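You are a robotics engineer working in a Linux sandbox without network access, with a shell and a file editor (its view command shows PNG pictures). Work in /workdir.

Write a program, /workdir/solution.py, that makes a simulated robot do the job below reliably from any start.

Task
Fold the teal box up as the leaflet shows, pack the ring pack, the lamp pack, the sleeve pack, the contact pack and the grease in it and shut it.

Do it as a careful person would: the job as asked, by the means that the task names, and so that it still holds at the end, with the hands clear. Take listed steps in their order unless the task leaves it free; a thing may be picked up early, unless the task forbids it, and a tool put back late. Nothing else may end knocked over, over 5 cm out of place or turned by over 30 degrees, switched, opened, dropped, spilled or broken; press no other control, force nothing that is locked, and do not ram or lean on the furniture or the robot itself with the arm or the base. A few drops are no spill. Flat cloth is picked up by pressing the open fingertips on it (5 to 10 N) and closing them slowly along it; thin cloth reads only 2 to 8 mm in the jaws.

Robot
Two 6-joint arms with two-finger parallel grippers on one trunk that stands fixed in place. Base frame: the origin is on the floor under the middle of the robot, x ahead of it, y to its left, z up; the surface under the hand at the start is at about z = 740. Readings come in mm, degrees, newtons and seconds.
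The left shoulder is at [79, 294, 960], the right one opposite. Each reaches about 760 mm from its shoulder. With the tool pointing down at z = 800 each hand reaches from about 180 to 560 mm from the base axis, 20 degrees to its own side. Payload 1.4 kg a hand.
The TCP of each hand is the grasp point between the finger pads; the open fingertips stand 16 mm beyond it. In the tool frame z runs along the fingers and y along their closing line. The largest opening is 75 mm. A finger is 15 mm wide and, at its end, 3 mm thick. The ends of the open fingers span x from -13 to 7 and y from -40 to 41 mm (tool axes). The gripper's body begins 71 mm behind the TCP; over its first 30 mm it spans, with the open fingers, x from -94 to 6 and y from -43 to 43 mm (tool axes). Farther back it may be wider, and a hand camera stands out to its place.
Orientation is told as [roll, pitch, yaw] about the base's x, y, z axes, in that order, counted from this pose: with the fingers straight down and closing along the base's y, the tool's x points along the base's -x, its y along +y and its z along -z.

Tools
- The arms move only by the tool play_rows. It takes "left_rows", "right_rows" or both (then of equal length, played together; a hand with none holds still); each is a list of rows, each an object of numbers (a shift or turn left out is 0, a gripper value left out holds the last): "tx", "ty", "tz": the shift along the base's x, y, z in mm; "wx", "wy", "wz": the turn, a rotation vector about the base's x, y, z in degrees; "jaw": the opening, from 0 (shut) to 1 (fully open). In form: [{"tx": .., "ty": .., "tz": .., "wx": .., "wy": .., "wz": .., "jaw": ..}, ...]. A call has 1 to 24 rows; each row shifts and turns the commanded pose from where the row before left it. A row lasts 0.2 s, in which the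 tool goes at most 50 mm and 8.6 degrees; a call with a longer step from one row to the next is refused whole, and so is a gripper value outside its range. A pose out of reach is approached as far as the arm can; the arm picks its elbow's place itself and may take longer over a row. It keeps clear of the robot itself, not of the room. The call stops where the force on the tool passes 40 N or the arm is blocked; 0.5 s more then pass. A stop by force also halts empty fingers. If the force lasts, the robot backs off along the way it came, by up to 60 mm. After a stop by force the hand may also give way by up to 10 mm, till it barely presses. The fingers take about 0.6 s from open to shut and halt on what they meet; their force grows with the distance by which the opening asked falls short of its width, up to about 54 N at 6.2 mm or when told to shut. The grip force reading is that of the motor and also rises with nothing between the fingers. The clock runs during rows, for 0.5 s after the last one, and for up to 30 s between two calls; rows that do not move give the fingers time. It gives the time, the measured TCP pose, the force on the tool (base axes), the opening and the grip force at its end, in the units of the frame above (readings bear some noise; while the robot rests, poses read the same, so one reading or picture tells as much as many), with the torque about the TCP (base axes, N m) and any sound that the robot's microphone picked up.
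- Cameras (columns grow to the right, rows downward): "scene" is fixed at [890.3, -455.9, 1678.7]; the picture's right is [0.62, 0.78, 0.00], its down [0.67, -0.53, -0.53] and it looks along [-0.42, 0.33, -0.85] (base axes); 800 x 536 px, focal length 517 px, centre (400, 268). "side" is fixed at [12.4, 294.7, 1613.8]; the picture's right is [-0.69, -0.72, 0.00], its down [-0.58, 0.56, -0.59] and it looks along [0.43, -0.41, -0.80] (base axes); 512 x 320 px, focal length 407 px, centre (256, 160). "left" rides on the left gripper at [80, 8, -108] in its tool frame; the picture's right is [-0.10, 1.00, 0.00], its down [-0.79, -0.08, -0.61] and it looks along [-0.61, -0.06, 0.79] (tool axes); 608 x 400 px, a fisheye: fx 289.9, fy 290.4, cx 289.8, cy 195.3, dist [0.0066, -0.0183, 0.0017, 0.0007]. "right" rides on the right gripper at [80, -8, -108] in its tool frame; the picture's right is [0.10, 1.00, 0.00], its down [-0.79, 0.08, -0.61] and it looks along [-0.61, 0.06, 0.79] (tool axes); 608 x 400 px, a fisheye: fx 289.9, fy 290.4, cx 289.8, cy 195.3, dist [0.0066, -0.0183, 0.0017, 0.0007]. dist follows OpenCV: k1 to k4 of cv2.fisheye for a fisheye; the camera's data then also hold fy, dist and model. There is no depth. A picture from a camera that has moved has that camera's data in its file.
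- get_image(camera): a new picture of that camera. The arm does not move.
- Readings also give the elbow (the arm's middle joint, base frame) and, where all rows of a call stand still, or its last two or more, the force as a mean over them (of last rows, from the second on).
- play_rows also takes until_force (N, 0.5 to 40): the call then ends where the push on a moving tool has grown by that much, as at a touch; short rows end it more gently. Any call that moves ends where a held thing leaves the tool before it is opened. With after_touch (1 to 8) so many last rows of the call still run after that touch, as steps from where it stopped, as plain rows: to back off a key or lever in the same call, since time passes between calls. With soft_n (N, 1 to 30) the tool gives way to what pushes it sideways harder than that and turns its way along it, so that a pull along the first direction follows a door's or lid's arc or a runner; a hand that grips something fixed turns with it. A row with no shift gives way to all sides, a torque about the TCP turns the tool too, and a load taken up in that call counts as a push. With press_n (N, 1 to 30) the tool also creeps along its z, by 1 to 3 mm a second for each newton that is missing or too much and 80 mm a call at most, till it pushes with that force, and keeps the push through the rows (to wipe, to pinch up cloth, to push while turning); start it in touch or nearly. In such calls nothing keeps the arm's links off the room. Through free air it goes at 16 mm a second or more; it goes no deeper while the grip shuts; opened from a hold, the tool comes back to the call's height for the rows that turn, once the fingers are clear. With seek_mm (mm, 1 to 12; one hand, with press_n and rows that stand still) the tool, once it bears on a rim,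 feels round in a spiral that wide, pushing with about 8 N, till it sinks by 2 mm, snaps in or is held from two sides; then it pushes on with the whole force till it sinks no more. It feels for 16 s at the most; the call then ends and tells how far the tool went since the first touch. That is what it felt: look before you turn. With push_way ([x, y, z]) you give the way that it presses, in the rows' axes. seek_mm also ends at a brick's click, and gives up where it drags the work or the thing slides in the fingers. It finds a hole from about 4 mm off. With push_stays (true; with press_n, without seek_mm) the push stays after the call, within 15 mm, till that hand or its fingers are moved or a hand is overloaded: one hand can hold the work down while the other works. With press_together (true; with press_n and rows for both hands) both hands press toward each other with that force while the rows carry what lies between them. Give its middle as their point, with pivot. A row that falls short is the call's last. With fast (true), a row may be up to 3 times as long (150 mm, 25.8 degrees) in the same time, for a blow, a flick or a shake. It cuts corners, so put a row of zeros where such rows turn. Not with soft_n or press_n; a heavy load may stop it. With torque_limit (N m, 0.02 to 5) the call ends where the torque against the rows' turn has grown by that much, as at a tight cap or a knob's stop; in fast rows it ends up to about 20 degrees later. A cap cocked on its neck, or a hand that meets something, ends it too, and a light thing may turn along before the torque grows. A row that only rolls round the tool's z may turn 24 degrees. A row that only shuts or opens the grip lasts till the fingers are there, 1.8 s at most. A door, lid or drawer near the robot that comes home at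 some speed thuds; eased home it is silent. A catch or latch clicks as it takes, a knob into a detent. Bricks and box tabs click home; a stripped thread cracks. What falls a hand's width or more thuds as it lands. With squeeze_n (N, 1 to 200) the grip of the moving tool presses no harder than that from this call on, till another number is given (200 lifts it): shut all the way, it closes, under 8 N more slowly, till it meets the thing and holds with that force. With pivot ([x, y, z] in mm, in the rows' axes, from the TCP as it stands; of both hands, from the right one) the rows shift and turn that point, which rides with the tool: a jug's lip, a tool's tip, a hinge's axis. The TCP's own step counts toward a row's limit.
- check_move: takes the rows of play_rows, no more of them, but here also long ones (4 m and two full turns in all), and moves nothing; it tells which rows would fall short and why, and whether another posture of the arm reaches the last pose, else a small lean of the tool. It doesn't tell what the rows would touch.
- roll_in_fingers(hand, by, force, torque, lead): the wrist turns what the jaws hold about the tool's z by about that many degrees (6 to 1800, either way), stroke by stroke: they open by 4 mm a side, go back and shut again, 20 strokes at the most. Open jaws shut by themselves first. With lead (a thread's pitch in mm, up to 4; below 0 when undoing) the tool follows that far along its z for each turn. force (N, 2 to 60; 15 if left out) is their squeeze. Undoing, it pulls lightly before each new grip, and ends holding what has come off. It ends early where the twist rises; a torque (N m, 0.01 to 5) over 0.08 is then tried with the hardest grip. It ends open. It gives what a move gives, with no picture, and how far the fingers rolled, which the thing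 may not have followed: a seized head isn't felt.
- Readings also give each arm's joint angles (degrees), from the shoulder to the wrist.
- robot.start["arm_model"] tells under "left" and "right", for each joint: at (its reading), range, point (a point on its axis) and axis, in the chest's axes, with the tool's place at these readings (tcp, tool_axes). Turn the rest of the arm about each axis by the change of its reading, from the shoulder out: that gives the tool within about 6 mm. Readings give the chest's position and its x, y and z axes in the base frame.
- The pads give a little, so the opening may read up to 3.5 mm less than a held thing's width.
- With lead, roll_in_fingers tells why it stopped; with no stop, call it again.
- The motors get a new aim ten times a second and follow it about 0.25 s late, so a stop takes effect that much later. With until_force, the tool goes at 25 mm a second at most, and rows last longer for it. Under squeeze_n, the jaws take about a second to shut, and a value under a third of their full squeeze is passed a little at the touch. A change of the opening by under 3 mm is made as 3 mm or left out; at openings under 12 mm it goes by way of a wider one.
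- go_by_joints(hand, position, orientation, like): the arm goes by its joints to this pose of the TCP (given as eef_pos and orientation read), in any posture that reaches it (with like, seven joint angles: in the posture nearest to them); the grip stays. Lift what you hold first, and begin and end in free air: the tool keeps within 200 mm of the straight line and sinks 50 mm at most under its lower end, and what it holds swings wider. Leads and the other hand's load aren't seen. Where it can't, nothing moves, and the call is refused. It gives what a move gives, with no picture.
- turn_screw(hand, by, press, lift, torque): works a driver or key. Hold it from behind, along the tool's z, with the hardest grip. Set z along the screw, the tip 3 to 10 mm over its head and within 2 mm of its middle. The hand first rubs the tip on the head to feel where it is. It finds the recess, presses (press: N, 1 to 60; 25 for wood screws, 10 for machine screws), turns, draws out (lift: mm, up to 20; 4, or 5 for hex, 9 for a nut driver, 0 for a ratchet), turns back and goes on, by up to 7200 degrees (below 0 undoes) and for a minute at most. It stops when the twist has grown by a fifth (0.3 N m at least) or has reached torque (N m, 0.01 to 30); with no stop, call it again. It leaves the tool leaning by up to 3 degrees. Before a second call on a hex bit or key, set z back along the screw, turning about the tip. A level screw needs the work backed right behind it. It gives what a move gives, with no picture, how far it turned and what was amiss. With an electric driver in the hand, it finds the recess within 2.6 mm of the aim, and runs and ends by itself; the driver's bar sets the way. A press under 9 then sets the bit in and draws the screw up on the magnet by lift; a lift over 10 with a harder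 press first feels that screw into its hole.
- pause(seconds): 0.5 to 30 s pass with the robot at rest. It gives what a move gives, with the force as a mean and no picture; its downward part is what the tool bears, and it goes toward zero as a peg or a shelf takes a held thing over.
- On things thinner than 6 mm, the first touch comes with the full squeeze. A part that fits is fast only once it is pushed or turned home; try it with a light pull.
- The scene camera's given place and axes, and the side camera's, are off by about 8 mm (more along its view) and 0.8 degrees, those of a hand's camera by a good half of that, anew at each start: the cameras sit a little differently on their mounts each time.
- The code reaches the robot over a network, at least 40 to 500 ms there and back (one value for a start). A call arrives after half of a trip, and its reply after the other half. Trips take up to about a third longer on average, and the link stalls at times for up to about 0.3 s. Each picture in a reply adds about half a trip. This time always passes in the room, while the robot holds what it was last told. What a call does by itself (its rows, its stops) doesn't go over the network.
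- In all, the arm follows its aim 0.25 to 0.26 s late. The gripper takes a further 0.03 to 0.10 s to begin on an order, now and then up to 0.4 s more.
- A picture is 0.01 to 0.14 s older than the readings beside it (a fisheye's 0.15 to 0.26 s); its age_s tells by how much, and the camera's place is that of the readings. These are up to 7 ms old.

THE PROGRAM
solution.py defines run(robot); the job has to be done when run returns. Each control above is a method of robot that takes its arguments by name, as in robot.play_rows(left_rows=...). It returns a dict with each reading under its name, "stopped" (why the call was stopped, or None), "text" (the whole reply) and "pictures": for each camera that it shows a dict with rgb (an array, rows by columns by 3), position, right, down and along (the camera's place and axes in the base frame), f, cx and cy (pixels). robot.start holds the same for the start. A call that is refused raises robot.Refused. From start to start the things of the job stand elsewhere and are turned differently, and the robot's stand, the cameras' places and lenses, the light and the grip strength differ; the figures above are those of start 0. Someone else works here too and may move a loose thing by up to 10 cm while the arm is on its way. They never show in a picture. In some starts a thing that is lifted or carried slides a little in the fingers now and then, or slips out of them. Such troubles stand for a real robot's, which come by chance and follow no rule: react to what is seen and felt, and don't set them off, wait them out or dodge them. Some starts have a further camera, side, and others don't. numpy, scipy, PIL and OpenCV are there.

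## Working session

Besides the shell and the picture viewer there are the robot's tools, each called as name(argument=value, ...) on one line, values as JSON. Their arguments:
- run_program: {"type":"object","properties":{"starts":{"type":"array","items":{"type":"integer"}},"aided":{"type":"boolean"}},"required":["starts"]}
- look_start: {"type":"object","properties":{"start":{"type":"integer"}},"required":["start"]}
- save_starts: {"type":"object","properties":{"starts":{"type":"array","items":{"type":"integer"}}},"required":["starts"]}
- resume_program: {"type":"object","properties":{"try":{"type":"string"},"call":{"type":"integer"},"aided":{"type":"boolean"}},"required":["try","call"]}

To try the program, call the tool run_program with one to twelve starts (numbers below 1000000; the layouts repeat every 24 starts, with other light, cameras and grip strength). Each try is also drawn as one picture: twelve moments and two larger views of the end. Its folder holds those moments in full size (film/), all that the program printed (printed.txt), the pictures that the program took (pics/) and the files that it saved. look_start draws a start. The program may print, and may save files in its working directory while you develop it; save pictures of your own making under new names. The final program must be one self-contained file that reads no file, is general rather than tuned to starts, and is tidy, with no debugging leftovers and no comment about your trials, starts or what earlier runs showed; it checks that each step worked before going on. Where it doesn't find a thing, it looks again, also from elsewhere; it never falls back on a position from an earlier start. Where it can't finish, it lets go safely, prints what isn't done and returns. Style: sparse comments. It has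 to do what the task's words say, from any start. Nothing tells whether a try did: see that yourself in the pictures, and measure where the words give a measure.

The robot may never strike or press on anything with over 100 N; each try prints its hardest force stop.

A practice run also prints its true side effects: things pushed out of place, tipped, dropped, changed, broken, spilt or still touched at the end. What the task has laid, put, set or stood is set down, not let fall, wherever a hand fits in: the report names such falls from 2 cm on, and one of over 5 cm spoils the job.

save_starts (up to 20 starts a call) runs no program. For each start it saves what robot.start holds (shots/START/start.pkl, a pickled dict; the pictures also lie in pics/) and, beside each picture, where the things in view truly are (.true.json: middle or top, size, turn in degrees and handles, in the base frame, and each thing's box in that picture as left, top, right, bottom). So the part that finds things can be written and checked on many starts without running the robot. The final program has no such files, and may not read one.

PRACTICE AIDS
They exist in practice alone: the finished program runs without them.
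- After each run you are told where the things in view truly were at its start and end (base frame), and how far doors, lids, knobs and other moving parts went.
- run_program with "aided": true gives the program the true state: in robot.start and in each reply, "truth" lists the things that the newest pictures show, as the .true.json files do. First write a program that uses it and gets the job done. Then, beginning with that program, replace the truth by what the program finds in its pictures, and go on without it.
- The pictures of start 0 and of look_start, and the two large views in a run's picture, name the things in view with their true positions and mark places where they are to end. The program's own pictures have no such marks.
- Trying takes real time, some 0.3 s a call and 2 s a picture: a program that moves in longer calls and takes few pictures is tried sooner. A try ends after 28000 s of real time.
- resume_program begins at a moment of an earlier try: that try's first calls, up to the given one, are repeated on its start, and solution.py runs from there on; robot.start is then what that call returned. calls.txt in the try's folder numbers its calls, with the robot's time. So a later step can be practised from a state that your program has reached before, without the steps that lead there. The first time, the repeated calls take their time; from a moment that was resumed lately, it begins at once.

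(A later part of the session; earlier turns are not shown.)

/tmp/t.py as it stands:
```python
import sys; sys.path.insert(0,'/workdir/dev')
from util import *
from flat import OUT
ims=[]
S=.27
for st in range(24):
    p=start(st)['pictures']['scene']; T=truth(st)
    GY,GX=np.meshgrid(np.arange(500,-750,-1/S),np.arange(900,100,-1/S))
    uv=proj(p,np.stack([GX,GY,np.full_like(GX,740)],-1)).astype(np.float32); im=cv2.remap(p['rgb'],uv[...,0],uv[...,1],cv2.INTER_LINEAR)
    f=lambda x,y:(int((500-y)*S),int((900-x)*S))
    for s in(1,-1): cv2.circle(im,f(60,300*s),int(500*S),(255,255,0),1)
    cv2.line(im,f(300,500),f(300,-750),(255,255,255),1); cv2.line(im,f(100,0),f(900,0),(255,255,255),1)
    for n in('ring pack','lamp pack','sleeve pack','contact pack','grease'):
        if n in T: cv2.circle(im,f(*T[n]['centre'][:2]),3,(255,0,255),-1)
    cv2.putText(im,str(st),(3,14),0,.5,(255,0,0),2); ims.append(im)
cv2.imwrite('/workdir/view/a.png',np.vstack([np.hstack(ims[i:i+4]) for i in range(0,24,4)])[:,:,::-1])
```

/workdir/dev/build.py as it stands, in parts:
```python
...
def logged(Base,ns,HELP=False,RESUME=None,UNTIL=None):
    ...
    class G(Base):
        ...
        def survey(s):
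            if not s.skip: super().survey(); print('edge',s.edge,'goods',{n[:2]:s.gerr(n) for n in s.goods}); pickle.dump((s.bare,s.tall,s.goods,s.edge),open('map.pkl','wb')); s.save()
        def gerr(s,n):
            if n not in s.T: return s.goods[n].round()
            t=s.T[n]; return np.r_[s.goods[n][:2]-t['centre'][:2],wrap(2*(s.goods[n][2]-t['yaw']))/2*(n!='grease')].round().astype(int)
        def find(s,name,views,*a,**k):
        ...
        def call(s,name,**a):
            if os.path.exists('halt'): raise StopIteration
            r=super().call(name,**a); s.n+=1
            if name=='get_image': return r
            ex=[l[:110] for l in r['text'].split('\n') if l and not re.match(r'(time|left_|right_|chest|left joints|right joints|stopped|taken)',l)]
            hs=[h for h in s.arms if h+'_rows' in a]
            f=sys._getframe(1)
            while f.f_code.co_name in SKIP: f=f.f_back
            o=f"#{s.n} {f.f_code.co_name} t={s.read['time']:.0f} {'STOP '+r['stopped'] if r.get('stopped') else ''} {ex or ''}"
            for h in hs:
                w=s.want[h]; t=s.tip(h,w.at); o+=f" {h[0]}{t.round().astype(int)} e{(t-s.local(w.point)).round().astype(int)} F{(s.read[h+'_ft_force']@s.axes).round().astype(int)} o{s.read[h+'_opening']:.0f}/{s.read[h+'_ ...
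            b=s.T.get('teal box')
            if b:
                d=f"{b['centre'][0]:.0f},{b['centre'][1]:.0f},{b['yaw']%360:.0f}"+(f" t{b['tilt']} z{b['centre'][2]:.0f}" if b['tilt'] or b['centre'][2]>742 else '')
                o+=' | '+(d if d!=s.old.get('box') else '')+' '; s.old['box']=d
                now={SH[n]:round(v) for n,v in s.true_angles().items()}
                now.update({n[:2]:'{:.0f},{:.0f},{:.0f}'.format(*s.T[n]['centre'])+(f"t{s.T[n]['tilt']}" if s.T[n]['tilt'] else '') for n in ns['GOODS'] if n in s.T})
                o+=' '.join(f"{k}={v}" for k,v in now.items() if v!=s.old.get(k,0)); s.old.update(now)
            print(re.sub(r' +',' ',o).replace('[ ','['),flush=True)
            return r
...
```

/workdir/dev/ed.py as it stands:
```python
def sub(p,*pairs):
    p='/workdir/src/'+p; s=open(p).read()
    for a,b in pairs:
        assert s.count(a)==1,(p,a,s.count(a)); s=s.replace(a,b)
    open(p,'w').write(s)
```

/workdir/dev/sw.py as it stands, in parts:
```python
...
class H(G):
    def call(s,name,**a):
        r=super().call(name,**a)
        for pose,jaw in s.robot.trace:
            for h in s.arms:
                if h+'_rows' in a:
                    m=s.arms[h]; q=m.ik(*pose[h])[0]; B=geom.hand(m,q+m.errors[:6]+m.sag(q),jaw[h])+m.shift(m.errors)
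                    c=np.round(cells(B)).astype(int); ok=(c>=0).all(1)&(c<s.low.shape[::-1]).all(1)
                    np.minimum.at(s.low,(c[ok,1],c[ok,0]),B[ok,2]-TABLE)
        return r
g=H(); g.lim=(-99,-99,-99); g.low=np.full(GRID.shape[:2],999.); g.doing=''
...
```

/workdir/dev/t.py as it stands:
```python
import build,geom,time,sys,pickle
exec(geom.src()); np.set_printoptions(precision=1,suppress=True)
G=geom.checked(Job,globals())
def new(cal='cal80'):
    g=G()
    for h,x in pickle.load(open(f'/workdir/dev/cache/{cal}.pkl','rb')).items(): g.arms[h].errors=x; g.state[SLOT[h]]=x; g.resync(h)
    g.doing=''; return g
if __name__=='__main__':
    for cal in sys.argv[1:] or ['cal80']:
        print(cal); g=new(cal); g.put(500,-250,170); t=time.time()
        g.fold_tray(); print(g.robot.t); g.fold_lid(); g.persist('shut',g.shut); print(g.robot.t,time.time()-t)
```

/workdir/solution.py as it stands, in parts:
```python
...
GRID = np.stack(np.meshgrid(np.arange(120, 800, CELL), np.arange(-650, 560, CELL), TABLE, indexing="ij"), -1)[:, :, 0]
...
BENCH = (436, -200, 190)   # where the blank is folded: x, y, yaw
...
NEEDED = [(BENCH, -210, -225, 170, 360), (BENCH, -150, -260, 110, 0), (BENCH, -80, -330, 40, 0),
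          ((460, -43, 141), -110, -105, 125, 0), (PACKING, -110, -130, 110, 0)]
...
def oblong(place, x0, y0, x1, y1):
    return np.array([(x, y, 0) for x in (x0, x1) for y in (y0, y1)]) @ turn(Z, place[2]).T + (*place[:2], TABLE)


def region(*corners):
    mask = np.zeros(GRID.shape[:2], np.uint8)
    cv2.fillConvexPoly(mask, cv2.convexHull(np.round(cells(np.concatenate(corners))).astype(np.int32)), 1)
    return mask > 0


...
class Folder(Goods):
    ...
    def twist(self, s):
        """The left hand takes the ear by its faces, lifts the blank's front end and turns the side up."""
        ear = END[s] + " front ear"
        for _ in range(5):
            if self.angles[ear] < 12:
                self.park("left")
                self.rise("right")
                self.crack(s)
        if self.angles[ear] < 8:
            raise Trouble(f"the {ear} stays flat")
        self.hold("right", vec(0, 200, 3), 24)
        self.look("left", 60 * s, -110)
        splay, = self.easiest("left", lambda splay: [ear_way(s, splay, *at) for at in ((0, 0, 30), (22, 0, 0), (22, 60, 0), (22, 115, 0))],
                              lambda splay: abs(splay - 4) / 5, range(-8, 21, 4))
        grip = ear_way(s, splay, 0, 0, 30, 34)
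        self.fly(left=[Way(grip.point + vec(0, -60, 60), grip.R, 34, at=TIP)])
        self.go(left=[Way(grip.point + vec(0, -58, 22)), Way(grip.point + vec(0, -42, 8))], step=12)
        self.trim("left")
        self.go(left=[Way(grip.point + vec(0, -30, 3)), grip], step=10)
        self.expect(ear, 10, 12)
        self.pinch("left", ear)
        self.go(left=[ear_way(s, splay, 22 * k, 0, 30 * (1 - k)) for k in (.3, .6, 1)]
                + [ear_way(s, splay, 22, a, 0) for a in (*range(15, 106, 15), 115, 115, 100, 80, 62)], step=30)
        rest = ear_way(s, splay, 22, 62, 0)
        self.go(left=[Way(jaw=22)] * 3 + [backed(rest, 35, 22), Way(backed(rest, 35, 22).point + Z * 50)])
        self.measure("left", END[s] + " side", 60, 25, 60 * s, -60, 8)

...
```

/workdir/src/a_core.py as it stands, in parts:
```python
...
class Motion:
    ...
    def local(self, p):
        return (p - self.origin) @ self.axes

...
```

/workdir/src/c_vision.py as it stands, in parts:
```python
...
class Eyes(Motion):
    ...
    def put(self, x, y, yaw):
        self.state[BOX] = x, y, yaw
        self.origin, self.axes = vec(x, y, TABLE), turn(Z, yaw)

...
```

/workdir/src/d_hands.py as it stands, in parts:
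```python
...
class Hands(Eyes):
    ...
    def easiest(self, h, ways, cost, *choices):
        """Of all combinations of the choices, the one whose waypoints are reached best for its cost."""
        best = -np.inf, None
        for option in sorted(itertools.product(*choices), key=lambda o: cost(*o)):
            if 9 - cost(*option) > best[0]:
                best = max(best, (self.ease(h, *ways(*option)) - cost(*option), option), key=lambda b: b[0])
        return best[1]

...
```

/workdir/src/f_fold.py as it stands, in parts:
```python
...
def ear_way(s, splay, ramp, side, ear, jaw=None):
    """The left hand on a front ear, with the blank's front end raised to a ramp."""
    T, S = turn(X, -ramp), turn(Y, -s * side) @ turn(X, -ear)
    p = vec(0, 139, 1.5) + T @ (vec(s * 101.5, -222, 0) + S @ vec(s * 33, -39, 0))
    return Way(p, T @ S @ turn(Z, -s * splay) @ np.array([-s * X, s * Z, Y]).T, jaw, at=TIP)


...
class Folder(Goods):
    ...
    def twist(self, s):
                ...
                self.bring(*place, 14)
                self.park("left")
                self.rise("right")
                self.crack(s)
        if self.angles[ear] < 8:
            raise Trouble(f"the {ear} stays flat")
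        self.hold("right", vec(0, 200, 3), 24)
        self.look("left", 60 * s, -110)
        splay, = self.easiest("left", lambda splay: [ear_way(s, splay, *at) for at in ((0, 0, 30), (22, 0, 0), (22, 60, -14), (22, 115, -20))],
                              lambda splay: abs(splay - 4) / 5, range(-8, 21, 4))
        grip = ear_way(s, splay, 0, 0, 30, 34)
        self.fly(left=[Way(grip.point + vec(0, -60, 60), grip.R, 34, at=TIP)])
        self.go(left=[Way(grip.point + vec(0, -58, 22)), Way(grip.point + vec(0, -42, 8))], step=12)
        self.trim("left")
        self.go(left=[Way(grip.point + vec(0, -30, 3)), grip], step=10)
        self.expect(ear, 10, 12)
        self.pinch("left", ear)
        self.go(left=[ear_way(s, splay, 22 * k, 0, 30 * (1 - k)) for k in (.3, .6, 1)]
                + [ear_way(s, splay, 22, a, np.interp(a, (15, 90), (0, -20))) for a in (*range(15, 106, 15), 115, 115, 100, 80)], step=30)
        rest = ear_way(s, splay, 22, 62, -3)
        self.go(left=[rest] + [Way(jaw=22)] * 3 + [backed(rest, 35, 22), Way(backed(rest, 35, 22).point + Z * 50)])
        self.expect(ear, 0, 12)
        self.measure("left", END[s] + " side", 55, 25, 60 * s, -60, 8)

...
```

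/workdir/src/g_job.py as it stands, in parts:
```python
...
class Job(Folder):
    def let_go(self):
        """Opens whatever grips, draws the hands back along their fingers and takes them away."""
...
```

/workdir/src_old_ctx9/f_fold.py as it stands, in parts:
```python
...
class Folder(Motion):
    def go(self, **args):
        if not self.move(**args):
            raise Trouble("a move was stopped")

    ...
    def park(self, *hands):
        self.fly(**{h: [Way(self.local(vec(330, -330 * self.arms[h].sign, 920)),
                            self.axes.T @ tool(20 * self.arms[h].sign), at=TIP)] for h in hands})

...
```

```bash
cd /workdir/dev; python3 - <<'E'
from ed import sub
s=open('/workdir/src/f_fold.py').read()
a=s.index('        splay, = self.easiest("left", lambda splay: [ear_way'); b=s.index('        grip = ear_way(s, splay, 0, 0, 30, 34)')
s=s[:a]+'''        # Left bent inward, the ear would dig into the front wall when the side is laid over.
        flex = 125 if s > 0 else 20
        turns = [(22 * k, 0, 30 * (1 - k)) for k in (.3, .6, 1)] + [
            (22, a, min(abs(a - flex) * .8 - 22, 0)) for a in (*range(5, 126, 15), 125, 105, 85)]
        splay, = self.easiest("left", lambda splay: [ear_way(s, splay, *at) for at in [(0, 0, 30)] + turns[2::2] + turns[11:12]],
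                              lambda splay: abs(splay - 4) / 5, range(-8, 21, 4))
'''+s[b:]
a=s.index('        self.go(left=[ear_way(s, splay, 22 * k'); b=s.index('        rest = ear_way')
s=s[:a]+'''        self.go(left=[ear_way(s, splay, *at) for at in turns], step=30)
'''+s[b:]
s=s.replace("rest = ear_way(s, splay, 22, 62, -3)","rest = ear_way(s, splay, 22, 65, 0)").replace('''" side", 55, 25,''','''" side", 60, 25,''')
open('/workdir/src/f_fold.py','w').write(s)
s=open('build.py').read()
s=s.replace("            if not s.skip: super().survey();","            if not s.skip:\n                super().survey()\n                if s.no==32: s.arms['right'].aim=(s.arms['right'].aim[0]+[8,0,-10],s.arms['right'].aim[1]); s.let_go(); s.park('right')\n               ")
s=s.replace("if name=='get_image': return r","if name=='get_image': return r\n            r['text']=re.sub(r'stops so far.*','',r['text'])")
s=s.replace("{'STOP '+r['stopped'] if r.get('stopped') else ''}","{'STOP '+r['stopped'][:70] if r.get('stopped') else ''}")
open('build.py','w').write(s)
E
python3 t.py cal80 cal104 2>&1 | grep -v roll_front; sed -i 's/q=m.ik(\*pose\[h\])\[0\]; B=/q=m.ik(*pose[h])[0]; B=/; s/^g=H();/_c=Arm.command; Arm.command=lambda s,p,R,at=TIP,force=None:_c(s,p,R,at)\ng=H();/' sw.py; python3 sw.py; grep -n -A3 "def survey" build.py | cut -c1-150
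```

```text
cal80
  raising the far side/crack:1129 body 1 rtable
  folding the far front ear/hold:704 body 3 rRBe
  rolling the front wall over/rise:712 body 2 rRBe
  pressing the tabs home/press_tabs:1274 body 2 rL
319.1000000000001
  creasing the back ears/sweep:1213 body 3 rRw
  creasing the far wing/hold:704 body -10 ltable
  raising the back wall/rise:712 body 1 lRFe
586.9000000000001 6.651869058609009
cal104
  raising the far side/crack:1129 body 1 rtable
  creasing the far side/lay:1180 gap 13 
  creasing the far side/lay:1181 gap 14 
  folding the far front ear/hold:704 body 3 rRBe
  rolling the front wall over/rise:712 body 2 rRBe
  pressing the tabs home/press_tabs:1274 body 2 rL
319.50000000000006
  creasing the back ears/sweep:1213 body 3 rRw
  creasing the far wing/hold:704 body -10 ltable
  raising the back wall/rise:712 body 1 lRFe
587.7000000000002 6.29470682144165
23:        def survey(s):
24-            if not s.skip:
25-                super().survey()
26-                if s.no==32: s.arms['right'].aim=(s.arms['right'].aim[0]+[8,0,-10],s.arms['right'].aim[1]); s.let_go(); s.park('right')
```

View /workdir/view/a.png

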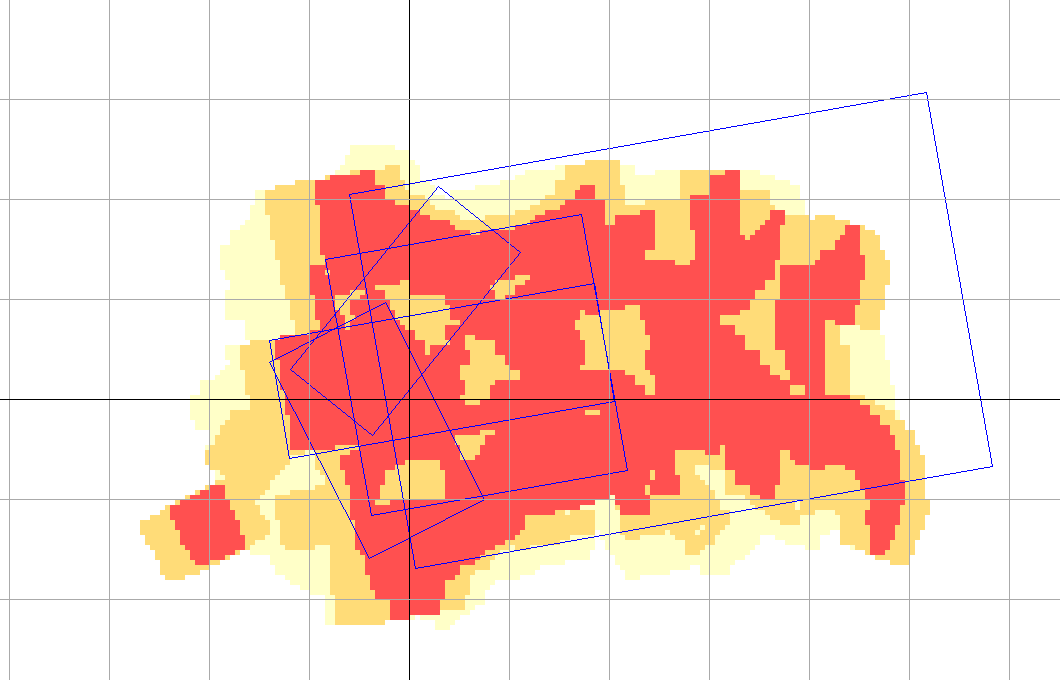

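```bash
cd /workdir/dev; cat >> sw.py <<'E'
taken=np.any([region(oblong(*p)) for p in NEEDED],0); g.put(*BENCH)
for thr in (24,27,30):
    P=GRID[(g.low<thr)&~taken&(GRID[...,1]>0)]; lab=P[:,0]//100
    print(thr,[(g.local(P[lab==k]).min(0)[:2],g.local(P[lab==k]).max(0)[:2]) for k in np.unique(lab)])
E
python3 sw.py; cd ..; python3 dev/build.py HELP=True
```

```text
24 [(array([ 142.7, -235.1]), array([ 152.5, -233.3])), (array([-202.6, -236.3]), array([-157.4, -229.3])), (array([-223.2, -234.8]), array([-212.4, -204.4]))]
27 [(array([  67.7, -430. ]), array([ 182. , -233.3])), (array([  61.3, -417.5]), array([  64.5, -406.8])), (array([-203.5, -244.4]), array([-156.5, -229.3])), (array([-223.2, -241.5]), array([-207.5, -204.4]))]
30 [(array([ 201.7, -245.5]), array([ 211.6, -243.7])), (array([  67.7, -434.9]), array([ 196.8, -233.3])), (array([  61.3, -417.5]), array([  64.5, -406.8])), (array([-204.3, -251.6]), array([-154.2, -229.3])), (array([-223.2, -247.3]), array([-207.5, -204.4]))]
```

run_program(starts=[32,0,9,17], aided=true)

```text
start 32: the program ran to its end; ended at 407 s after 211 calls; force stops 0; side effects: none; picture: runs/068_start32/film.png
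truly, at the start (base frame, mm): teal box middle [505.0, 21.0, 741.0], turned 161.0 degrees; ring pack middle [612.0, 309.0, 750.0], turned -54.0 degrees; teal box inside top [505.0, 19.0, 743.0], turned 161.0 degrees; lamp pack middle [536.0, 373.0, 751.0], turned -38.0 degrees; sleeve pack middle [393.0, 244.0, 750.0], turned -137.0 degrees; contact pack middle [462.0, 310.0, 749.0], turned 155.0 degrees; grease middle [301.0, 219.0, 750.0], turned -89.0 degrees; teal box right back ear middle [347.0, -43.0, 741.0], turned to 0.0 degrees (shut 90.0, open 0.0); teal box right side middle [384.0, 63.0, 741.0], turned to 0.0 degrees (shut 90.0, open 0.0); teal box right lid wing middle [320.0, -152.0, 741.0], turned to 0.0 degrees (shut 90.0, open 0.0); teal box back wall middle [468.0, -86.0, 741.0], turned to -0.0 degrees (shut 90.0, open 0.0); teal box right front ear middle [422.0, 169.0, 741.0], turned to -0.0 degrees (shut 90.0, open 0.0); teal box lid middle [432.0, -188.0, 741.0], turned to 0.0 degrees (shut 90.0, open 0.0); green patch lead middle [287.0, 473.0, 743.0]; green patch plug middle [405.0, 439.0, 745.0], turned -78.0 degrees; teal box front wall middle [543.0, 128.0, 741.0], turned to -0.0 degrees (shut 90.0, open 0.0)
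truly, at the end (base frame, mm): teal box middle [428.0, -204.0, 742.0], turned -170.0 degrees; ring pack middle [612.0, 309.0, 750.0], turned -54.0 degrees; teal box inside top [428.0, -205.0, 743.0], turned -170.0 degrees; lamp pack middle [536.0, 373.0, 751.0], turned -38.0 degrees; sleeve pack middle [393.0, 244.0, 750.0], turned -137.0 degrees; contact pack middle [462.0, 310.0, 749.0], turned 155.0 degrees; grease middle [301.0, 219.0, 750.0], turned -89.0 degrees; teal box right back ear middle [369.0, -298.0, 770.0], turned to 91.3 degrees (shut 90.0, open 0.0); teal box right side middle [326.0, -221.0, 768.0], turned to 85.2 degrees (shut 90.0, open 0.0); teal box back wall middle [447.0, -315.0, 742.0], turned to -0.0 degrees (shut 90.0, open 0.0); teal box right front ear middle [340.0, -132.0, 770.0], turned to 86.1 degrees (shut 90.0, open 0.0); teal box right lid wing middle [351.0, -445.0, 748.0], turned to 0.1 degrees (shut 90.0, open 0.0); green patch plug middle [405.0, 439.0, 745.0], turned -78.0 degrees; teal box left back ear middle [519.0, -274.0, 773.0], turned to 86.1 degrees (shut 90.0, open 0.0); green patch lead middle [287.0, 473.0, 743.0]; teal box lid middle [466.0, -421.0, 748.0], turned to 4.6 degrees (shut 90.0, open 0.0)
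truly, parts that move: teal box right back ear turns from 90 (shut) to 0 (open) degrees: 0 at the start, -24.6 to 172 on the way, 91.3 at the end; teal box right side turns from 90 (shut) to 0 (open) degrees: 0 at the start, 0 to 147 on the way, 85.2 at the end; teal box right lid wing turns from 90 (shut) to 0 (open) degrees: 0 at the start, 0 to 0.1 on the way, 0.1 at the end; teal box back wall turns from 90 (shut) to 0 (open) degrees: -0 at the start, -2.5 to 3.7 on the way, -0 at the end; teal box right front ear turns from 90 (shut) to 0 (open) degrees: -0 at the start, -25.5 to 162 on the way, 86.1 at the end; teal box lid turns from 90 (shut) to 0 (open) degrees: 0 at the start, 0 to 19.6 on the way, 4.6 at the end; teal box front wall turns from 90 (shut) to 0 (open) degrees: -0 at the start, -1.9 to 91.1 on the way, 14.5 at the end; teal box lid flap turns from 90 (shut) to 0 (open) degrees: 0 at the start, 0 to 0.1 on the way, 0.1 at the end

start 0: the program ran to its end; ended at 526 s after 239 calls; force stops 0; side effects: none; picture: runs/068_start0/film.png
truly, at the start (base frame, mm): teal box middle [464.0, -137.0, 741.0], turned -149.0 degrees; ring pack middle [296.0, 226.0, 750.0], turned 136.0 degrees; teal box inside top [465.0, -139.0, 743.0], turned -149.0 degrees; lamp pack middle [571.0, 108.0, 751.0], turned -140.0 degrees; sleeve pack middle [414.0, 221.0, 750.0], turned -38.0 degrees; contact pack middle [291.0, 35.0, 749.0], turned 37.0 degrees; grease middle [317.0, 124.0, 750.0], turned 35.0 degrees; teal box right front ear middle [297.0, -107.0, 741.0], turned to -0.0 degrees (shut 90.0, open 0.0); teal box right side middle [355.0, -204.0, 741.0], turned to 0.0 degrees (shut 90.0, open 0.0); teal box front wall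 middle [406.0, -40.0, 741.0], turned to -0.0 degrees (shut 90.0, open 0.0); teal box wall top middle [391.0, -15.0, 741.0], turned to -0.0 degrees (shut 90.0, open 0.0); teal box inner wall middle [376.0, 10.0, 741.0], turned to -0.0 degrees (shut 90.0, open 0.0); green patch plug middle [369.0, 333.0, 745.0], turned -78.0 degrees; green patch lead middle [252.0, 367.0, 743.0]; teal box right back ear middle [413.0, -300.0, 741.0], turned to 0.0 degrees (shut 90.0, open 0.0); teal box left front ear middle [516.0, 25.0, 741.0], turned to -0.0 degrees (shut 90.0, open 0.0)
truly, at the end (base frame, mm): teal box middle [427.0, -200.0, 742.0], turned -170.0 degrees; ring pack middle [296.0, 226.0, 750.0], turned 136.0 degrees; teal box inside top [427.0, -202.0, 743.0], turned -170.0 degrees; lamp pack middle [571.0, 108.0, 751.0], turned -140.0 degrees; sleeve pack middle [414.0, 221.0, 750.0], turned -38.0 degrees; contact pack middle [265.0, 110.0, 749.0], turned 101.0 degrees; grease middle [492.0, 168.0, 751.0], turned -42.0 degrees; teal box right back ear middle [370.0, -295.0, 769.0], turned to 90.7 degrees (shut 90.0, open 0.0); teal box right side middle [326.0, -219.0, 768.0], turned to 87.1 degrees (shut 90.0, open 0.0); green patch plug middle [369.0, 333.0, 745.0], turned -78.0 degrees; green patch lead middle [252.0, 367.0, 743.0]; teal box back wall middle [447.0, -312.0, 742.0], turned to -0.0 degrees (shut 90.0, open 0.0); teal box right front ear middle [339.0, -130.0, 769.0], turned to 87.5 degrees (shut 90.0, open 0.0); teal box right lid wing middle [352.0, -442.0, 749.0], turned to 0.1 degrees (shut 90.0, open 0.0); green patch plug middle [346.0, 445.0, 745.0], turned -78.0 degrees; teal box left back ear middle [518.0, -269.0, 773.0], turned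 to 88.8 degrees (shut 90.0, open 0.0)
truly, parts that move: teal box right front ear turns from 90 (shut) to 0 (open) degrees: -0 at the start, -28.9 to 163 on the way, 87.5 at the end; teal box right side turns from 90 (shut) to 0 (open) degrees: 0 at the start, 0 to 148.5 on the way, 87.1 at the end; teal box front wall turns from 90 (shut) to 0 (open) degrees: -0 at the start, -0.4 to 91.2 on the way, 13 at the end; teal box wall top turns from 90 (shut) to 0 (open) degrees: -0 at the start, -5.6 to 68.1 on the way, 11.5 at the end; teal box inner wall turns from 90 (shut) to 0 (open) degrees: -0 at the start, -0 to 142.9 on the way, 72 at the end; teal box right back ear turns from 90 (shut) to 0 (open) degrees: 0 at the start, -28 to 169.9 on the way, 90.7 at the end; teal box left front ear turns from 90 (shut) to 0 (open) degrees: -0 at the start, -3 to 165.7 on the way, 86 at the end; teal box back wall turns from 90 (shut) to 0 (open) degrees: -0 at the start, -4 to 3.6 on the way, -0 at the end

start 9: the program ran to its end; ended at 362 s after 194 calls; force stops 0; side effects: none; picture: runs/068_start9/film.png
truly, at the start (base frame, mm): teal box middle [460.0, -162.0, 741.0], turned 168.0 degrees; ring pack middle [521.0, 155.0, 750.0], turned 33.0 degrees; teal box inside top [459.0, -164.0, 743.0], turned 168.0 degrees; lamp pack middle [466.0, 255.0, 751.0], turned -99.0 degrees; sleeve pack middle [315.0, 63.0, 750.0], turned -1.0 degrees; contact pack middle [351.0, 165.0, 749.0], turned -94.0 degrees; grease middle [385.0, 310.0, 750.0], turned 112.0 degrees; green patch plug middle [369.0, 404.0, 745.0], turned -78.0 degrees; teal box right side middle [334.0, -136.0, 741.0], turned to 0.0 degrees (shut 90.0, open 0.0);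 teal box right front ear middle [357.0, -26.0, 741.0], turned to -0.0 degrees (shut 90.0, open 0.0); green patch lead middle [252.0, 438.0, 743.0]; teal box right back ear middle [312.0, -246.0, 741.0], turned to 0.0 degrees (shut 90.0, open 0.0); teal box front wall middle [483.0, -51.0, 741.0], turned to -0.0 degrees (shut 90.0, open 0.0); teal box wall top middle [489.0, -22.0, 741.0], turned to -0.0 degrees (shut 90.0, open 0.0); teal box inner wall middle [495.0, 7.0, 741.0], turned to -0.0 degrees (shut 90.0, open 0.0); green patch plug middle [346.0, 516.0, 745.0], turned -78.0 degrees
truly, at the end (base frame, mm): teal box middle [432.0, -194.0, 742.0], turned -169.0 degrees; ring pack middle [521.0, 155.0, 750.0], turned 33.0 degrees; teal box inside top [432.0, -196.0, 743.0], turned -169.0 degrees; lamp pack middle [466.0, 255.0, 751.0], turned -99.0 degrees; sleeve pack middle [275.0, 114.0, 750.0], turned -77.0 degrees; contact pack middle [351.0, 165.0, 749.0], turned -94.0 degrees; grease middle [385.0, 310.0, 750.0], turned 112.0 degrees; teal box right back ear middle [374.0, -290.0, 770.0], turned to 89.0 degrees (shut 90.0, open 0.0); teal box right side middle [330.0, -213.0, 768.0], turned to 85.8 degrees (shut 90.0, open 0.0); green patch plug middle [369.0, 404.0, 745.0], turned -78.0 degrees; teal box back wall middle [452.0, -306.0, 742.0], turned to -0.0 degrees (shut 90.0, open 0.0); teal box right lid wing middle [357.0, -436.0, 749.0], turned to 0.1 degrees (shut 90.0, open 0.0); teal box right front ear middle [343.0, -125.0, 770.0], turned to 87.0 degrees (shut 90.0, open 0.0); green patch lead middle [252.0, 438.0, 743.0]; teal box left back ear middle [524.0, -264.0, 773.0], turned to 85.3 degrees (shut 90.0, open 0.0); teal box lid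 middle [472.0, -412.0, 749.0], turned to 5.2 degrees (shut 90.0, open 0.0)
truly, parts that move: teal box right side turns from 90 (shut) to 0 (open) degrees: 0 at the start, -0.1 to 147.4 on the way, 85.8 at the end; teal box right front ear turns from 90 (shut) to 0 (open) degrees: -0 at the start, -26.8 to 164.4 on the way, 87 at the end; teal box right back ear turns from 90 (shut) to 0 (open) degrees: 0 at the start, -25.9 to 169.6 on the way, 89 at the end; teal box front wall turns from 90 (shut) to 0 (open) degrees: -0 at the start, -0.1 to 90.8 on the way, 13.2 at the end; teal box wall top turns from 90 (shut) to 0 (open) degrees: -0 at the start, -0.1 to 67.1 on the way, 25.5 at the end; teal box inner wall turns from 90 (shut) to 0 (open) degrees: -0 at the start, -0 to 128.8 on the way, 64.3 at the end; teal box right lid wing turns from 90 (shut) to 0 (open) degrees: 0 at the start, 0 to 0.1 on the way, 0.1 at the end; teal box back wall turns from 90 (shut) to 0 (open) degrees: -0 at the start, -2.6 to 3.6 on the way, -0 at the end

start 17: the program ran to its end; ended at 540 s after 275 calls; force stops 1, the hardest at 52 N; side effects: none; picture: runs/068_start17/film.png
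truly, at the start (base frame, mm): teal box middle [562.0, -289.0, 741.0], turned 170.0 degrees; ring pack middle [604.0, 41.0, 750.0], turned 50.0 degrees; teal box inside top [561.0, -291.0, 743.0], turned 170.0 degrees; lamp pack middle [318.0, -111.0, 751.0], turned -146.0 degrees; sleeve pack middle [528.0, 67.0, 750.0], turned -143.0 degrees; contact pack middle [410.0, -40.0, 749.0], turned -86.0 degrees; grease middle [426.0, 112.0, 750.0], turned 102.0 degrees; teal box right side middle [435.0, -267.0, 741.0], turned to 0.0 degrees (shut 90.0, open 0.0); blue patch lead middle [255.0, 418.0, 743.0]; teal box right front ear middle [454.0, -157.0, 741.0], turned to -0.0 degrees (shut 90.0, open 0.0); blue patch plug middle [351.0, 496.0, 746.0], turned -78.0 degrees; blue patch plug middle [374.0, 384.0, 746.0], turned -78.0 degrees; purple patch plug middle [341.0, 541.0, 746.0], turned -78.0 degrees; green patch plug middle [382.0, 339.0, 745.0], turned -78.0 degrees; teal box right back ear middle [417.0, -378.0, 741.0], turned to 0.0 degrees (shut 90.0, open 0.0); green patch lead middle [287.0, 261.0, 743.0]
truly, at the end (base frame, mm): teal box middle [433.0, -206.0, 742.0], turned -172.0 degrees; ring pack middle [370.0, 163.0, 750.0], turned -15.0 degrees; teal box inside top [434.0, -208.0, 743.0], turned -172.0 degrees; lamp pack middle [333.0, 273.0, 751.0], turned 175.0 degrees; sleeve pack middle [584.0, 128.0, 750.0], turned 164.0 degrees; contact pack middle [286.0, 114.0, 749.0], turned -74.0 degrees; grease middle [503.0, 142.0, 751.0], turned 22.0 degrees; teal box right back ear middle [373.0, -300.0, 770.0], turned to 88.4 degrees (shut 90.0, open 0.0); teal box right side middle [331.0, -221.0, 768.0], turned to 86.5 degrees (shut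 90.0, open 0.0); green patch lead middle [287.0, 261.0, 743.0]; green patch plug middle [382.0, 339.0, 745.0], turned -78.0 degrees; blue patch plug middle [374.0, 384.0, 746.0], turned -78.0 degrees; green patch plug middle [405.0, 227.0, 745.0], turned -78.0 degrees; teal box right front ear middle [348.0, -146.0, 770.0], turned to 112.5 degrees (shut 90.0, open 0.0); teal box back wall middle [450.0, -318.0, 742.0], turned to -0.0 degrees (shut 90.0, open 0.0); blue patch lead middle [255.0, 418.0, 743.0]
truly, parts that move: teal box right side turns from 90 (shut) to 0 (open) degrees: 0 at the start, 0 to 148 on the way, 86.5 at the end; teal box right front ear turns from 90 (shut) to 0 (open) degrees: -0 at the start, -27.9 to 158.5 on the way, 112.5 at the end; teal box right back ear turns from 90 (shut) to 0 (open) degrees: 0 at the start, -27.1 to 166.8 on the way, 88.4 at the end; teal box right lid wing turns from 90 (shut) to 0 (open) degrees: 0 at the start, 0 to 0.1 on the way, 0.1 at the end; teal box back wall turns from 90 (shut) to 0 (open) degrees: -0 at the start, -2.6 to 3.6 on the way, -0 at the end; teal box lid turns from 90 (shut) to 0 (open) degrees: 0 at the start, 0 to 19.5 on the way, 4.6 at the end; teal box lid flap turns from 90 (shut) to 0 (open) degrees: 0 at the start, 0 to 0 on the way, 0 at the end; teal box left back ear turns from 90 (shut) to 0 (open) degrees: 0 at the start, -3.1 to 165.2 on the way, 87.3 at the end
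```

```bash
cd /workdir/runs; cat > ../dev/sum.sh <<'E'
#!/bin/bash
# usage: sum.sh NNN  -> steps, troubles, bad fits
for d in /workdir/runs/$1_*; do echo "--- $(basename $d)"; grep -h "^==\|^[a-zA-Z]\|BAD\|HELPED\|STOP\|leant\|heard\|Error" $d/out.txt | grep -v "^edge" | sed 's/^== \([0-9]*\) .* after #\([0-9]*\).*/[\1@\2]/' | cut -c1-${2:-130} | tr '\n' ' '; echo; done
E
chmod +x ../dev/sum.sh; ../dev/sum.sh 068; sed -n '/== 10 /,$p' 068_start9/out.txt | cut -c1-210 | head -42
```

```text
--- 068_start0
[1@13] [2@35] [3@84] [4@116] [5@134] [6@146] [7@165] [8@170] [9@177] [10@182] Not done: rolling the front wall over (it failed every time), and all that comes after it. 
--- 068_start17
[1@13] [2@73] [3@115] [4@141] [5@159] [6@173] [7@192] [8@197] [9@204] [10@209] rolling the front wall over: a pose was out of reach #227 let_go t=447 STOP stopped in row 6 (right hand): the force on the tool passed its limit r[105 28 10] e[5 -21 -115] F[-1 0 2]  Not done: rolling the front wall over (it failed every time), and all that comes after it. 
--- 068_start32
[1@20] [2@20] [3@56] [4@98] [5@115] [6@127] [7@132] [8@137] [9@144] [10@149] Not done: rolling the front wall over (it failed every time), and all that comes after it. 
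--- 068_start9
[1@13] [2@24] [3@54] [4@85] [5@103] [6@115] [7@120] [8@125] [9@132] [10@137] Not done: rolling the front wall over (it failed every time), and all that comes after it. 
== 10 rolling the front wall over after #137 real 15
#138 rise t=256 r[0 59 107] e[1 -3 -3] F[-1 0 -4] o0/42 | 
#139 look t=258 r[108 35 177] e[-3 -1 2] F[-2 0 1] o0/41 | 
 fit right ok 220/0 e[0.2 -1.8 0.2] 
#141 roll_front t=261 l[24 -251 109] e[2 -1 -1] F[-2 0 0] o0/44 r[119 59 101] e[-1 -1 2] F[-1 0 1] o45/0 | 
#142 roll_front t=262 l[24 -241 47] e[2 -1 2] F[4 -2 4] o0/44 r[105 34 32] e[-2 -1 3] F[1 2 3] o45/0 | 
#143 roll_front t=264 r[105 33 32] e[-2 -2 3] F[1 0 1] o2/58 | 444,-201,190 R=79
#144 roll_front t=265 r[108 37 53] e[2 -1 -2] F[0 -2 -2] o2/58 | 440,-201,191 t5 z758 R=78 RBe=89
#145 roll_front t=267 l[24 -182 13] e[2 -2 3] F[2 -2 2] o0/45 | 440,-202,191 t5 z759 
#146 roll_front t=270 l[25 -182 14] e[3 -4 -6] F[0 -1 -2] o0/45 r[111 33 30] e[4 -2 1] F[-1 1 18] o2/58 | 439,-200,190 t2 z745 R=82 F=10 T=5 I=4
#147 roll_front t=272 l[24 -108 91] e[2 -4 -1] F[5 -9 -1] o0/45 | 439,-200,190 R=80 F=74 T=7 I=6
#148 roll_front t=274 r[103 34 31] e[3 -1 1] F[2 0 16] o2/58 | R=92 RFe=89 F=75 T=6 I=5
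#149 roll_front t=277 l[24 -47 65] e[2 -4 19] F[1 -2 8] o50/0 | RFe=90 F=90 T=66 I=15 L=80 LFe=118
#150 roll_front t=279 l[25 -70 46] e[3 0 38] F[1 -3 16] o53/0 | T=67 I=35 L=92 LFe=120
#151 roll_front t=281 l[22 -74 48] e[0 4 39] F[-1 4 12] o29/28 | 439,-201,190 RFe=101 F=91 T=18 I=100 LFe=109
#152 roll_front t=283 l[22 -84 41] e[0 -1 32] F[-2 7 9] o9/58 | 440,-201,190 RFe=90 F=90 T=50 I=125 L=87 LFe=90
#153 roll_front t=285 l[25 -84 111] e[3 -1 -4] F[-6 8 -1] o40/0 r[102 58 114] e[1 -2 -1] F[0 -1 -2] o35/0 | 433,-196,191 R=86 RFe=87 F=51 T=30 I=63 L=80 LFe=87
#154 look t=288 l[58 -183 174] e[2 -1 -1] F[0 2 0] o40/0 | LBe=85
 fit left ok 171/19 e[-2.3 -1.4 0.1] F:69/51 T:75/30 I:105/63
#156 look t=291 r[111 36 176] e[0 -1 1] F[2 1 -1] o35/0 | 
 fit right ok 257/0 e[-0.6 -1.3 -0.6] 
#158 roll_front t=294 l[24 -249 109] e[2 1 -1] F[-1 0 0] o0/44 r[97 60 102] e[-3 -1 2] F[-1 0 -1] o45/0 | 
#159 roll_front t=296 l[25 -240 48] e[3 0 3] F[3 -3 3] o0/45 r[99 35 32] e[-2 0 3] F[0 1 2] o45/0 | 
#160 roll_front t=297 r[100 35 32] e[-1 0 2] F[1 0 0] o2/58 | 433,-196,190 R=90 RFe=88
#161 roll_front t=299 l[26 -181 12] e[4 -1 2] F[2 -2 3] o0/45 | 
#162 roll_front t=301 l[26 -180 18] e[4 -2 -2] F[0 1 -1] o0/44 r[101 36 30] e[0 1 1] F[-1 0 13] o2/58 | 
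#163 roll_front t=304 l[23 -96 103] e[1 8 11] F[3 -5 0] o0/44 | 
#164 roll_front t=305 r[100 37 30] e[0 2 1] F[2 -1 17] o2/58 | R=92 LFe=86
#165 roll_front t=308 l[28 -64 50] e[6 -21 4] F[1 -5 6] o53/0 | RFe=87 F=21 T=40 I=84 L=85 LFe=74
#166 roll_front t=310 l[31 -88 8] e[9 -18 0] F[1 -1 8] o53/1 | F=0 T=54 I=129 L=80 LFe=84
#167 roll_front t=312 l[25 -88 12] e[3 -10 3] F[1 2 2] o24/0 | F=1 T=53 I=127
#168 roll_front t=314 l[24 -84 12] e[2 -1 3] F[-1 3 1] o0/54 | R=91 RFe=88 F=14 T=30 I=72 L=79 LFe=87
#169 roll_front t=316 l[25 -85 112] e[3 -2 -3] F[4 -10 -2] o40/0 r[100 58 115] e[-1 -2 0] F[1 -1 -2] o35/0 | R=86 RFe=87 T=26 I=67
#170 look t=318 l[38 -151 173] e[2 1 -2] F[-1 1 1] o40/0 | 
 fit left ok 281/0 e[-1.7 -0.9 0.5] T:62/26 I:33/67
#172 look t=322 r[113 37 174] e[2 -2 -1] F[0 0 -1] o35/0 | 
 fit right ok 200/4 e[-0.3 -1.3 0.2] 
#174 roll_front t=325 l[24 -249 110] e[2 1 0] F[1 -1 1] o0/43 r[100 60 103] e[-1 -1 3] F[0 0 1] o45/0 | 
#175 roll_front t=326 l[24 -241 49] e[2 -1 4] F[1 -1 4] o0/44 r[99 36 33] e[-3 1 3] F[-3 2 1] o45/0 | 
#176 roll_front t=328 r[100 36 31] e[-1 1 2] F[2 0 1] o2/58 | 432,-196,190 R=90
#177 roll_front t=330 r[101 38 53] e[0 0 -2] F[-4 0 -2] o2/58 | 431,-195,191 t6 z759 R=88
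#178 roll_front t=331 l[26 -181 14] e[4 -1 4] F[0 -2 3] o0/44 | 432,-195,191 t6 z760 LFe=86
```

```bash
cd /workdir/runs; for i in 0 32 17; do echo S$i; sed -n '/== 10 /,$p' 068_start$i/out.txt | grep -v "look\|rise" | sed -n '7,17p' | sed 's/roll_front t=[0-9]* //; s/r\[[^|]*|/|/' | cut -c1-200; done; echo; sed -n '/== 4 /,/== 10 /p' 068_start9/out.txt | grep -v "look\|rise\|hold" | grep "==\|fit.*:\|sweep\|lay.*[RL]=[78]" | sed 's/t=[0-9]* //' | cut -c1-130; grep "^#7[1-7]" 047_start80/out.txt | cut -c1-170;  grep "^#7[89]\|^#8" 048_start80/out.txt | cut -c1-170
```

```text
S0
#190 l[24 -181 12] e[2 -1 2] F[2 -2 1] o0/41 | 
#191 l[26 -181 14] e[4 -3 -6] F[0 0 -4] o0/41 | 433,-201,190 t1 z744 R=82 F=10 T=5 I=4
#192 l[26 -109 90] e[4 -5 -2] F[4 -8 -1] o0/41 | 433,-202,190 t1 z743 F=74 T=6 I=5
#193 | 433,-201,190 RFe=89 R=92
#194 l[27 -49 64] e[5 -6 18] F[2 -4 8] o53/0 | 433,-202,190 RFe=90 F=90 T=66 I=16 LFe=118 L=81
#195 l[27 -74 48] e[5 -4 40] F[2 -4 19] o52/0 | T=68 I=34 LFe=121 L=92
#196 l[23 -73 50] e[1 5 41] F[3 -5 12] o29/28 | RFe=111 F=91 T=30 I=82 LFe=115
#197 l[23 -79 50] e[1 4 41] F[2 -3 12] o19/54 | RFe=101 T=-6 I=128 LFe=102
#198 l[23 -83 109] e[1 0 -6] F[5 -10 -2] o40/2 | 425,-185,190 t14 z785 RFe=88 R=87 F=79 T=27 I=92 LFe=88 B=2 L=87
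 fit left ok 200/0 e[-0.4 -2.5 0.3] T:9/16 RBe:103/91
 fit right ok 264/0 e[0.2 -0.8 0.1] 
S32
#157 l[23 -180 12] e[1 0 2] F[3 -3 2] o0/42 | 
#158 l[22 -180 12] e[0 -2 -8] F[0 -1 -2] o0/42 | 430,-211,186 t1 z743 R=81 B=1 F=7 T=4 I=3
#159 l[24 -108 89] e[2 -3 -3] F[4 -5 -1] o0/42 | F=71 T=6 I=5
#160 | R=92 RFe=89 F=72
#161 l[23 -43 65] e[1 0 19] F[6 -11 8] o50/0 | 431,-214,186 B=0 RFe=90 F=90 T=66 I=15 LFe=119 L=80
#162 l[22 -68 49] e[0 2 41] F[2 -6 17] o53/0 | T=68 I=33 LFe=123 L=92
#163 l[19 -69 53] e[-3 9 44] F[-1 2 12] o27/16 | 431,-215,186 RFe=109 F=91 T=40 I=69 LFe=119
#164 l[14 -65 59] e[-8 18 50] F[3 -3 11] o0/43 | 431,-216,186 RBe=91 RFe=90 F=90 T=52 I=52 LFe=116 L=89
#165 l[22 -86 108] e[0 -3 -7] F[-3 4 -1] o40/0 | R=85 RFe=86 F=51 T=36 I=38 LFe=88 L=79
 fit left ok 185/0 e[1.8 -1.2 0.6] T:24/36 I:50/38
#168 bring t=326 l[70 -171 95] e[0 -1 2] F[1 -1 0] o0/42 | 
S17
#217 l[22 -182 12] e[0 -2 2] F[2 -1 2] o0/39 | 
#218 l[22 -182 14] e[0 -4 -6] F[-1 0 -3] o0/38 | 436,-204,189 R=81 I=4 T=5 F=10
#219 l[22 -109 89] e[0 -5 -3] F[1 -3 -2] o0/38 | R=80 RFe=86 I=6 T=7 F=73
#220 | R=92 RFe=89 I=5 T=6
#221 l[23 -48 62] e[1 -5 16] F[5 -10 8] o50/0 | R=91 RFe=95 L=82 I=14 T=70 F=91 LFe=122
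#222 l[24 -73 50] e[2 -3 42] F[2 -5 21] o53/0 | RFe=102 L=92 I=13 T=82 LFe=126
#223 l[21 -71 52] e[-1 7 43] F[2 -5 12] o34/51 | RFe=104 I=14 LFe=125
#224 l[20 -72 52] e[-2 11 43] F[3 -4 13] o32/42 | 
#225 ["left hand out of reach, approached as far as the arm can: row 1 (row 1: the arm can't take that pose from this"] l[21 -79 65] e[-1 4 -50] F[0 0 2] o40/0 | 437,-206,189 R=92 RFe=90 L=83 I=8 T=68
rolling the front wall over: a pose was out of reach
#226 let_go t=446 l[32 -90 95] e[-3 -7 -62] F[0 -1 -2] o65/0 | 438,-208,188 RFe=88 LBe=87 I=21 T=46 F=52 LFe=87

== 4 creasing the near side after #85 real 8
#101 lay r[139 -1 100] e[2 -1 -2] F[0 0 -5] o0/41 | R=85 RFe=-3 RBe=-8
 fit right ok 250/9 e[0.3 -0.8 -0.4] RBe:1/-8
== 5 creasing the far side after #103 real 9
#107 lay r[-128 -1 38] e[-12 -1 7] F[-4 -1 0] o0/41 | L=75
#113 lay r[-136 -1 97] e[0 -1 -4] F[6 0 -2] o0/41 | LBe=-1 L=79 LFe=-3
== 6 folding the far back ear after #115 real 11
#116 sweep r[-136 121 99] e[-1 -1 3] F[12 -6 -1] o0/41 | 
#117 sweep r[-93 47 21] e[-11 -1 5] F[-1 1 0] o0/41 | 443,-200,191 t1 z742 B=-2 LBe=164 L=71
#118 sweep r[-26 56 98] e[0 -2 -3] F[1 0 -2] o0/41 | 443,-200,191 LBe=86
== 7 folding the near back ear after #120 real 12
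#121 sweep r[135 120 97] e[-1 -2 1] F[-3 5 0] o0/41 | 
#122 sweep r[91 45 14] e[9 -4 -2] F[-2 2 -1] o0/41 | R=71 RBe=170 B=-1
#123 sweep r[27 57 98] e[1 -1 -3] F[3 -2 -2] o0/41 | RBe=90
 fit right ok 193/1 e[0.4 -1.8 -0.6] RBe:80/90
== 8 folding the far front ear after #125 real 13
#128 sweep l[-135 -122 97] e[1 0 1] F[10 -7 0] o0/45 | 443,-201,190 Lid=5
#129 sweep l[-97 -44 31] e[-15 5 15] F[-1 0 1] o0/45 | L=68 LFe=164
#130 sweep l[-25 -59 95] e[2 -1 -6] F[2 -3 -2] o0/44 | LFe=86
 fit left ok 172/2 e[1.6 -0.8 0.6] LFe:71/86
== 9 folding the near front ear after #132 real 15
#133 sweep l[137 -123 95] e[2 -1 -1] F[-1 3 0] o0/45 | 
#134 sweep l[94 -45 21] e[12 4 5] F[1 -2 0] o0/45 | R=76 RFe=164
#135 sweep l[28 -59 98] e[1 -1 -3] F[-3 5 -1] o0/45 | RFe=87
 fit left ok 189/0 e[-1.4 -4.2 0.5] RFe:61/87 RBe:97/90
== 10 rolling the front wall over after #137 real 15
#71 go t=191 r[101 36 29] e[0 1 -1] F[2 0 14] o2/55 | 435,-203,189 RFe=89 R=91 T=7
#72 go t=192 l[21 -47 85] e[-1 3 8] F[-3 2 4] o58/0 | 435,-203,189 F=90 I=14 LFe=101 L=73 RFe=90 T=36
#73 go t=194 l[21 -41 65] e[-1 1 9] F[1 -3 6] o51/0 | 435,-203,189 I=13 LFe=109 L=81 T=64
#74 go t=196 l[18 -47 47] e[-4 5 19] F[2 -1 6] o40/1 | 435,-203,189 LFe=105 L=92 T=88
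#75 go t=198 l[18 -60 38] e[-4 8 22] F[2 -4 6] o23/3 | 436,-203,189 I=46 LFe=92 L=89 T=90
#76 go t=200 l[18 -77 36] e[-4 6 20] F[1 -2 6] o14/54 | 436,-203,189 I=61 LFe=90 L=90 T=98
#77 go t=202 l[17 -73 36] e[-5 10 20] F[1 -2 3] o50/0 | 436,-203,189 F=86 I=42 LFe=89 L=89 RFe=89 T=82
#78 go t=206 l[23 -67 0] e[1 3 -8] F[1 -4 4] o53/1 | 436,-203,189 F=87 I=54 LFe=89 L=89 RBe=77 RFe=90 R=91 T=85
#79 go t=208 l[21 -75 2] e[-1 3 -7] F[-3 4 -2] o24/9 | 434,-199,190 F=89 I=72 LFe=90 T=90
#80 go t=210 l[21 -83 3] e[-1 0 -6] F[-1 5 -2] o9/48 | 434,-198,190 F=90 I=109 T=71
#81 go t=212 l[22 -85 3] e[0 -2 -6] F[-2 2 0] o40/0 | 434,-198,190 T=70
#82 go t=214 l[21 -87 102] e[-1 -4 -8] F[2 -3 -2] o40/0 r[102 55 110] e[1 -5 0] F[0 -1 -3] o35/0 | 435,-199,190 
#83 park t=217 l[18 -540 177] e[-2 2 -3] F[4 0 -1] o40/0 | 435,-199,190 LBe=78
```

```bash
cd /workdir/runs; for i in 32 9 0 17; do echo; echo S$i; sed -n '/== 2 /,/== 4 /p' 068_start$i/out.txt | grep "crack\|bring\|twist.* [RL]=" | awk '/bring/{ if (!b) printf "B "; b=1; next} {b=0} /F\[.* o7[45]/&&/r\[-?1[0-9][0-9] -1[34][0-9] -?[0-9]\]/{print gensub(/.*r\[[-0-9]* ([-0-9]* [-0-9]*)\].*/,"(\\1)",1)} /o[1-6][0-9]\// && /crack/{print gensub(/.* (o[0-9]*\/[0-9]*).*\|(.*(Fe=[-0-9]*))?.*/,"\\1 \\3",1)} /twist/{print gensub(/.*\|[^A-Z]*/,"",1)}' | tr '\n' ' '; done; echo; sed -n '14,21p' 068_start32/out.txt | cut -c1-120; grep -c bring 068_*/out.txt
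```

```text
S32
B (-149 2) (-143 2) o36/0 Fe=19 RBe=-1 R=63 B=-2 RFe=3 Lid=2 LBe=1 B (-147 1) (-144 1) o31/0 Fe=0 (-149 1) (-145 1) (-142 0) o53/6 Fe=52 B=-2 Lid=2 LFe=3 LBe=-1 L=61 
S9
B (-149 2) (-145 2) (-142 2) o55/6 Fe=52 R=62 RFe=3 RBe=-1 B=-2 Lid=2 LBe=1 B (-147 2) (-144 2) o65/7  o54/7 Fe=54 RBe=0 B=-3 Lid=2 LBe=0 L=60 LFe=3 
S0
B (-145 4) (-139 5) o44/0 Fe=5 (-146 4) (-140 4) o69/4  o54/6 Fe=61 RFe=3 R=63 RBe=-1 B=-2 Lid=2 LBe=1 B (-146 3) (-141 3) o54/9 Fe=55 RBe=0 LFe=3 B=-2 Lid=2 L=61 LBe=-1 
S17
B (-142 4) o69/5  o58/3 Fe=57 R=63 RFe=3 RBe=0 B=-2 Lid=2 LBe=1 (-145 4) (-142 3) o55/7 Fe=54 B=-2 Lid=2 LBe=0 L=60 LFe=3 
 fit left ok 211/4 e[1.2 0.9 0.2] 
 fit right ok 188/1 e[1.1 1.1 0.2] 
#13 park t=19 r[62 361 191] e[-2 -1 1] F[-3 -2 1] o75/0 | 
#14 let_go t=21 l[88 -188 286] e[0 0 0] F[5 2 -2] o75/0 | 
#15 let_go t=24 ['right hand out of reach, approached as far as the arm can: row 9 (row 9: joint 4 at its end (1 is at t
#16 park t=26 l[255 -206 190] e[-2 0 0] F[-5 -1 1] o75/0 | 
#17 restate t=27 | 
#18 park t=28 r[66 361 194] e[2 0 4] F[-1 1 1] o75/0 | 
068_start0/out.txt:8
068_start17/out.txt:8
068_start32/out.txt:9
068_start9/out.txt:4
```

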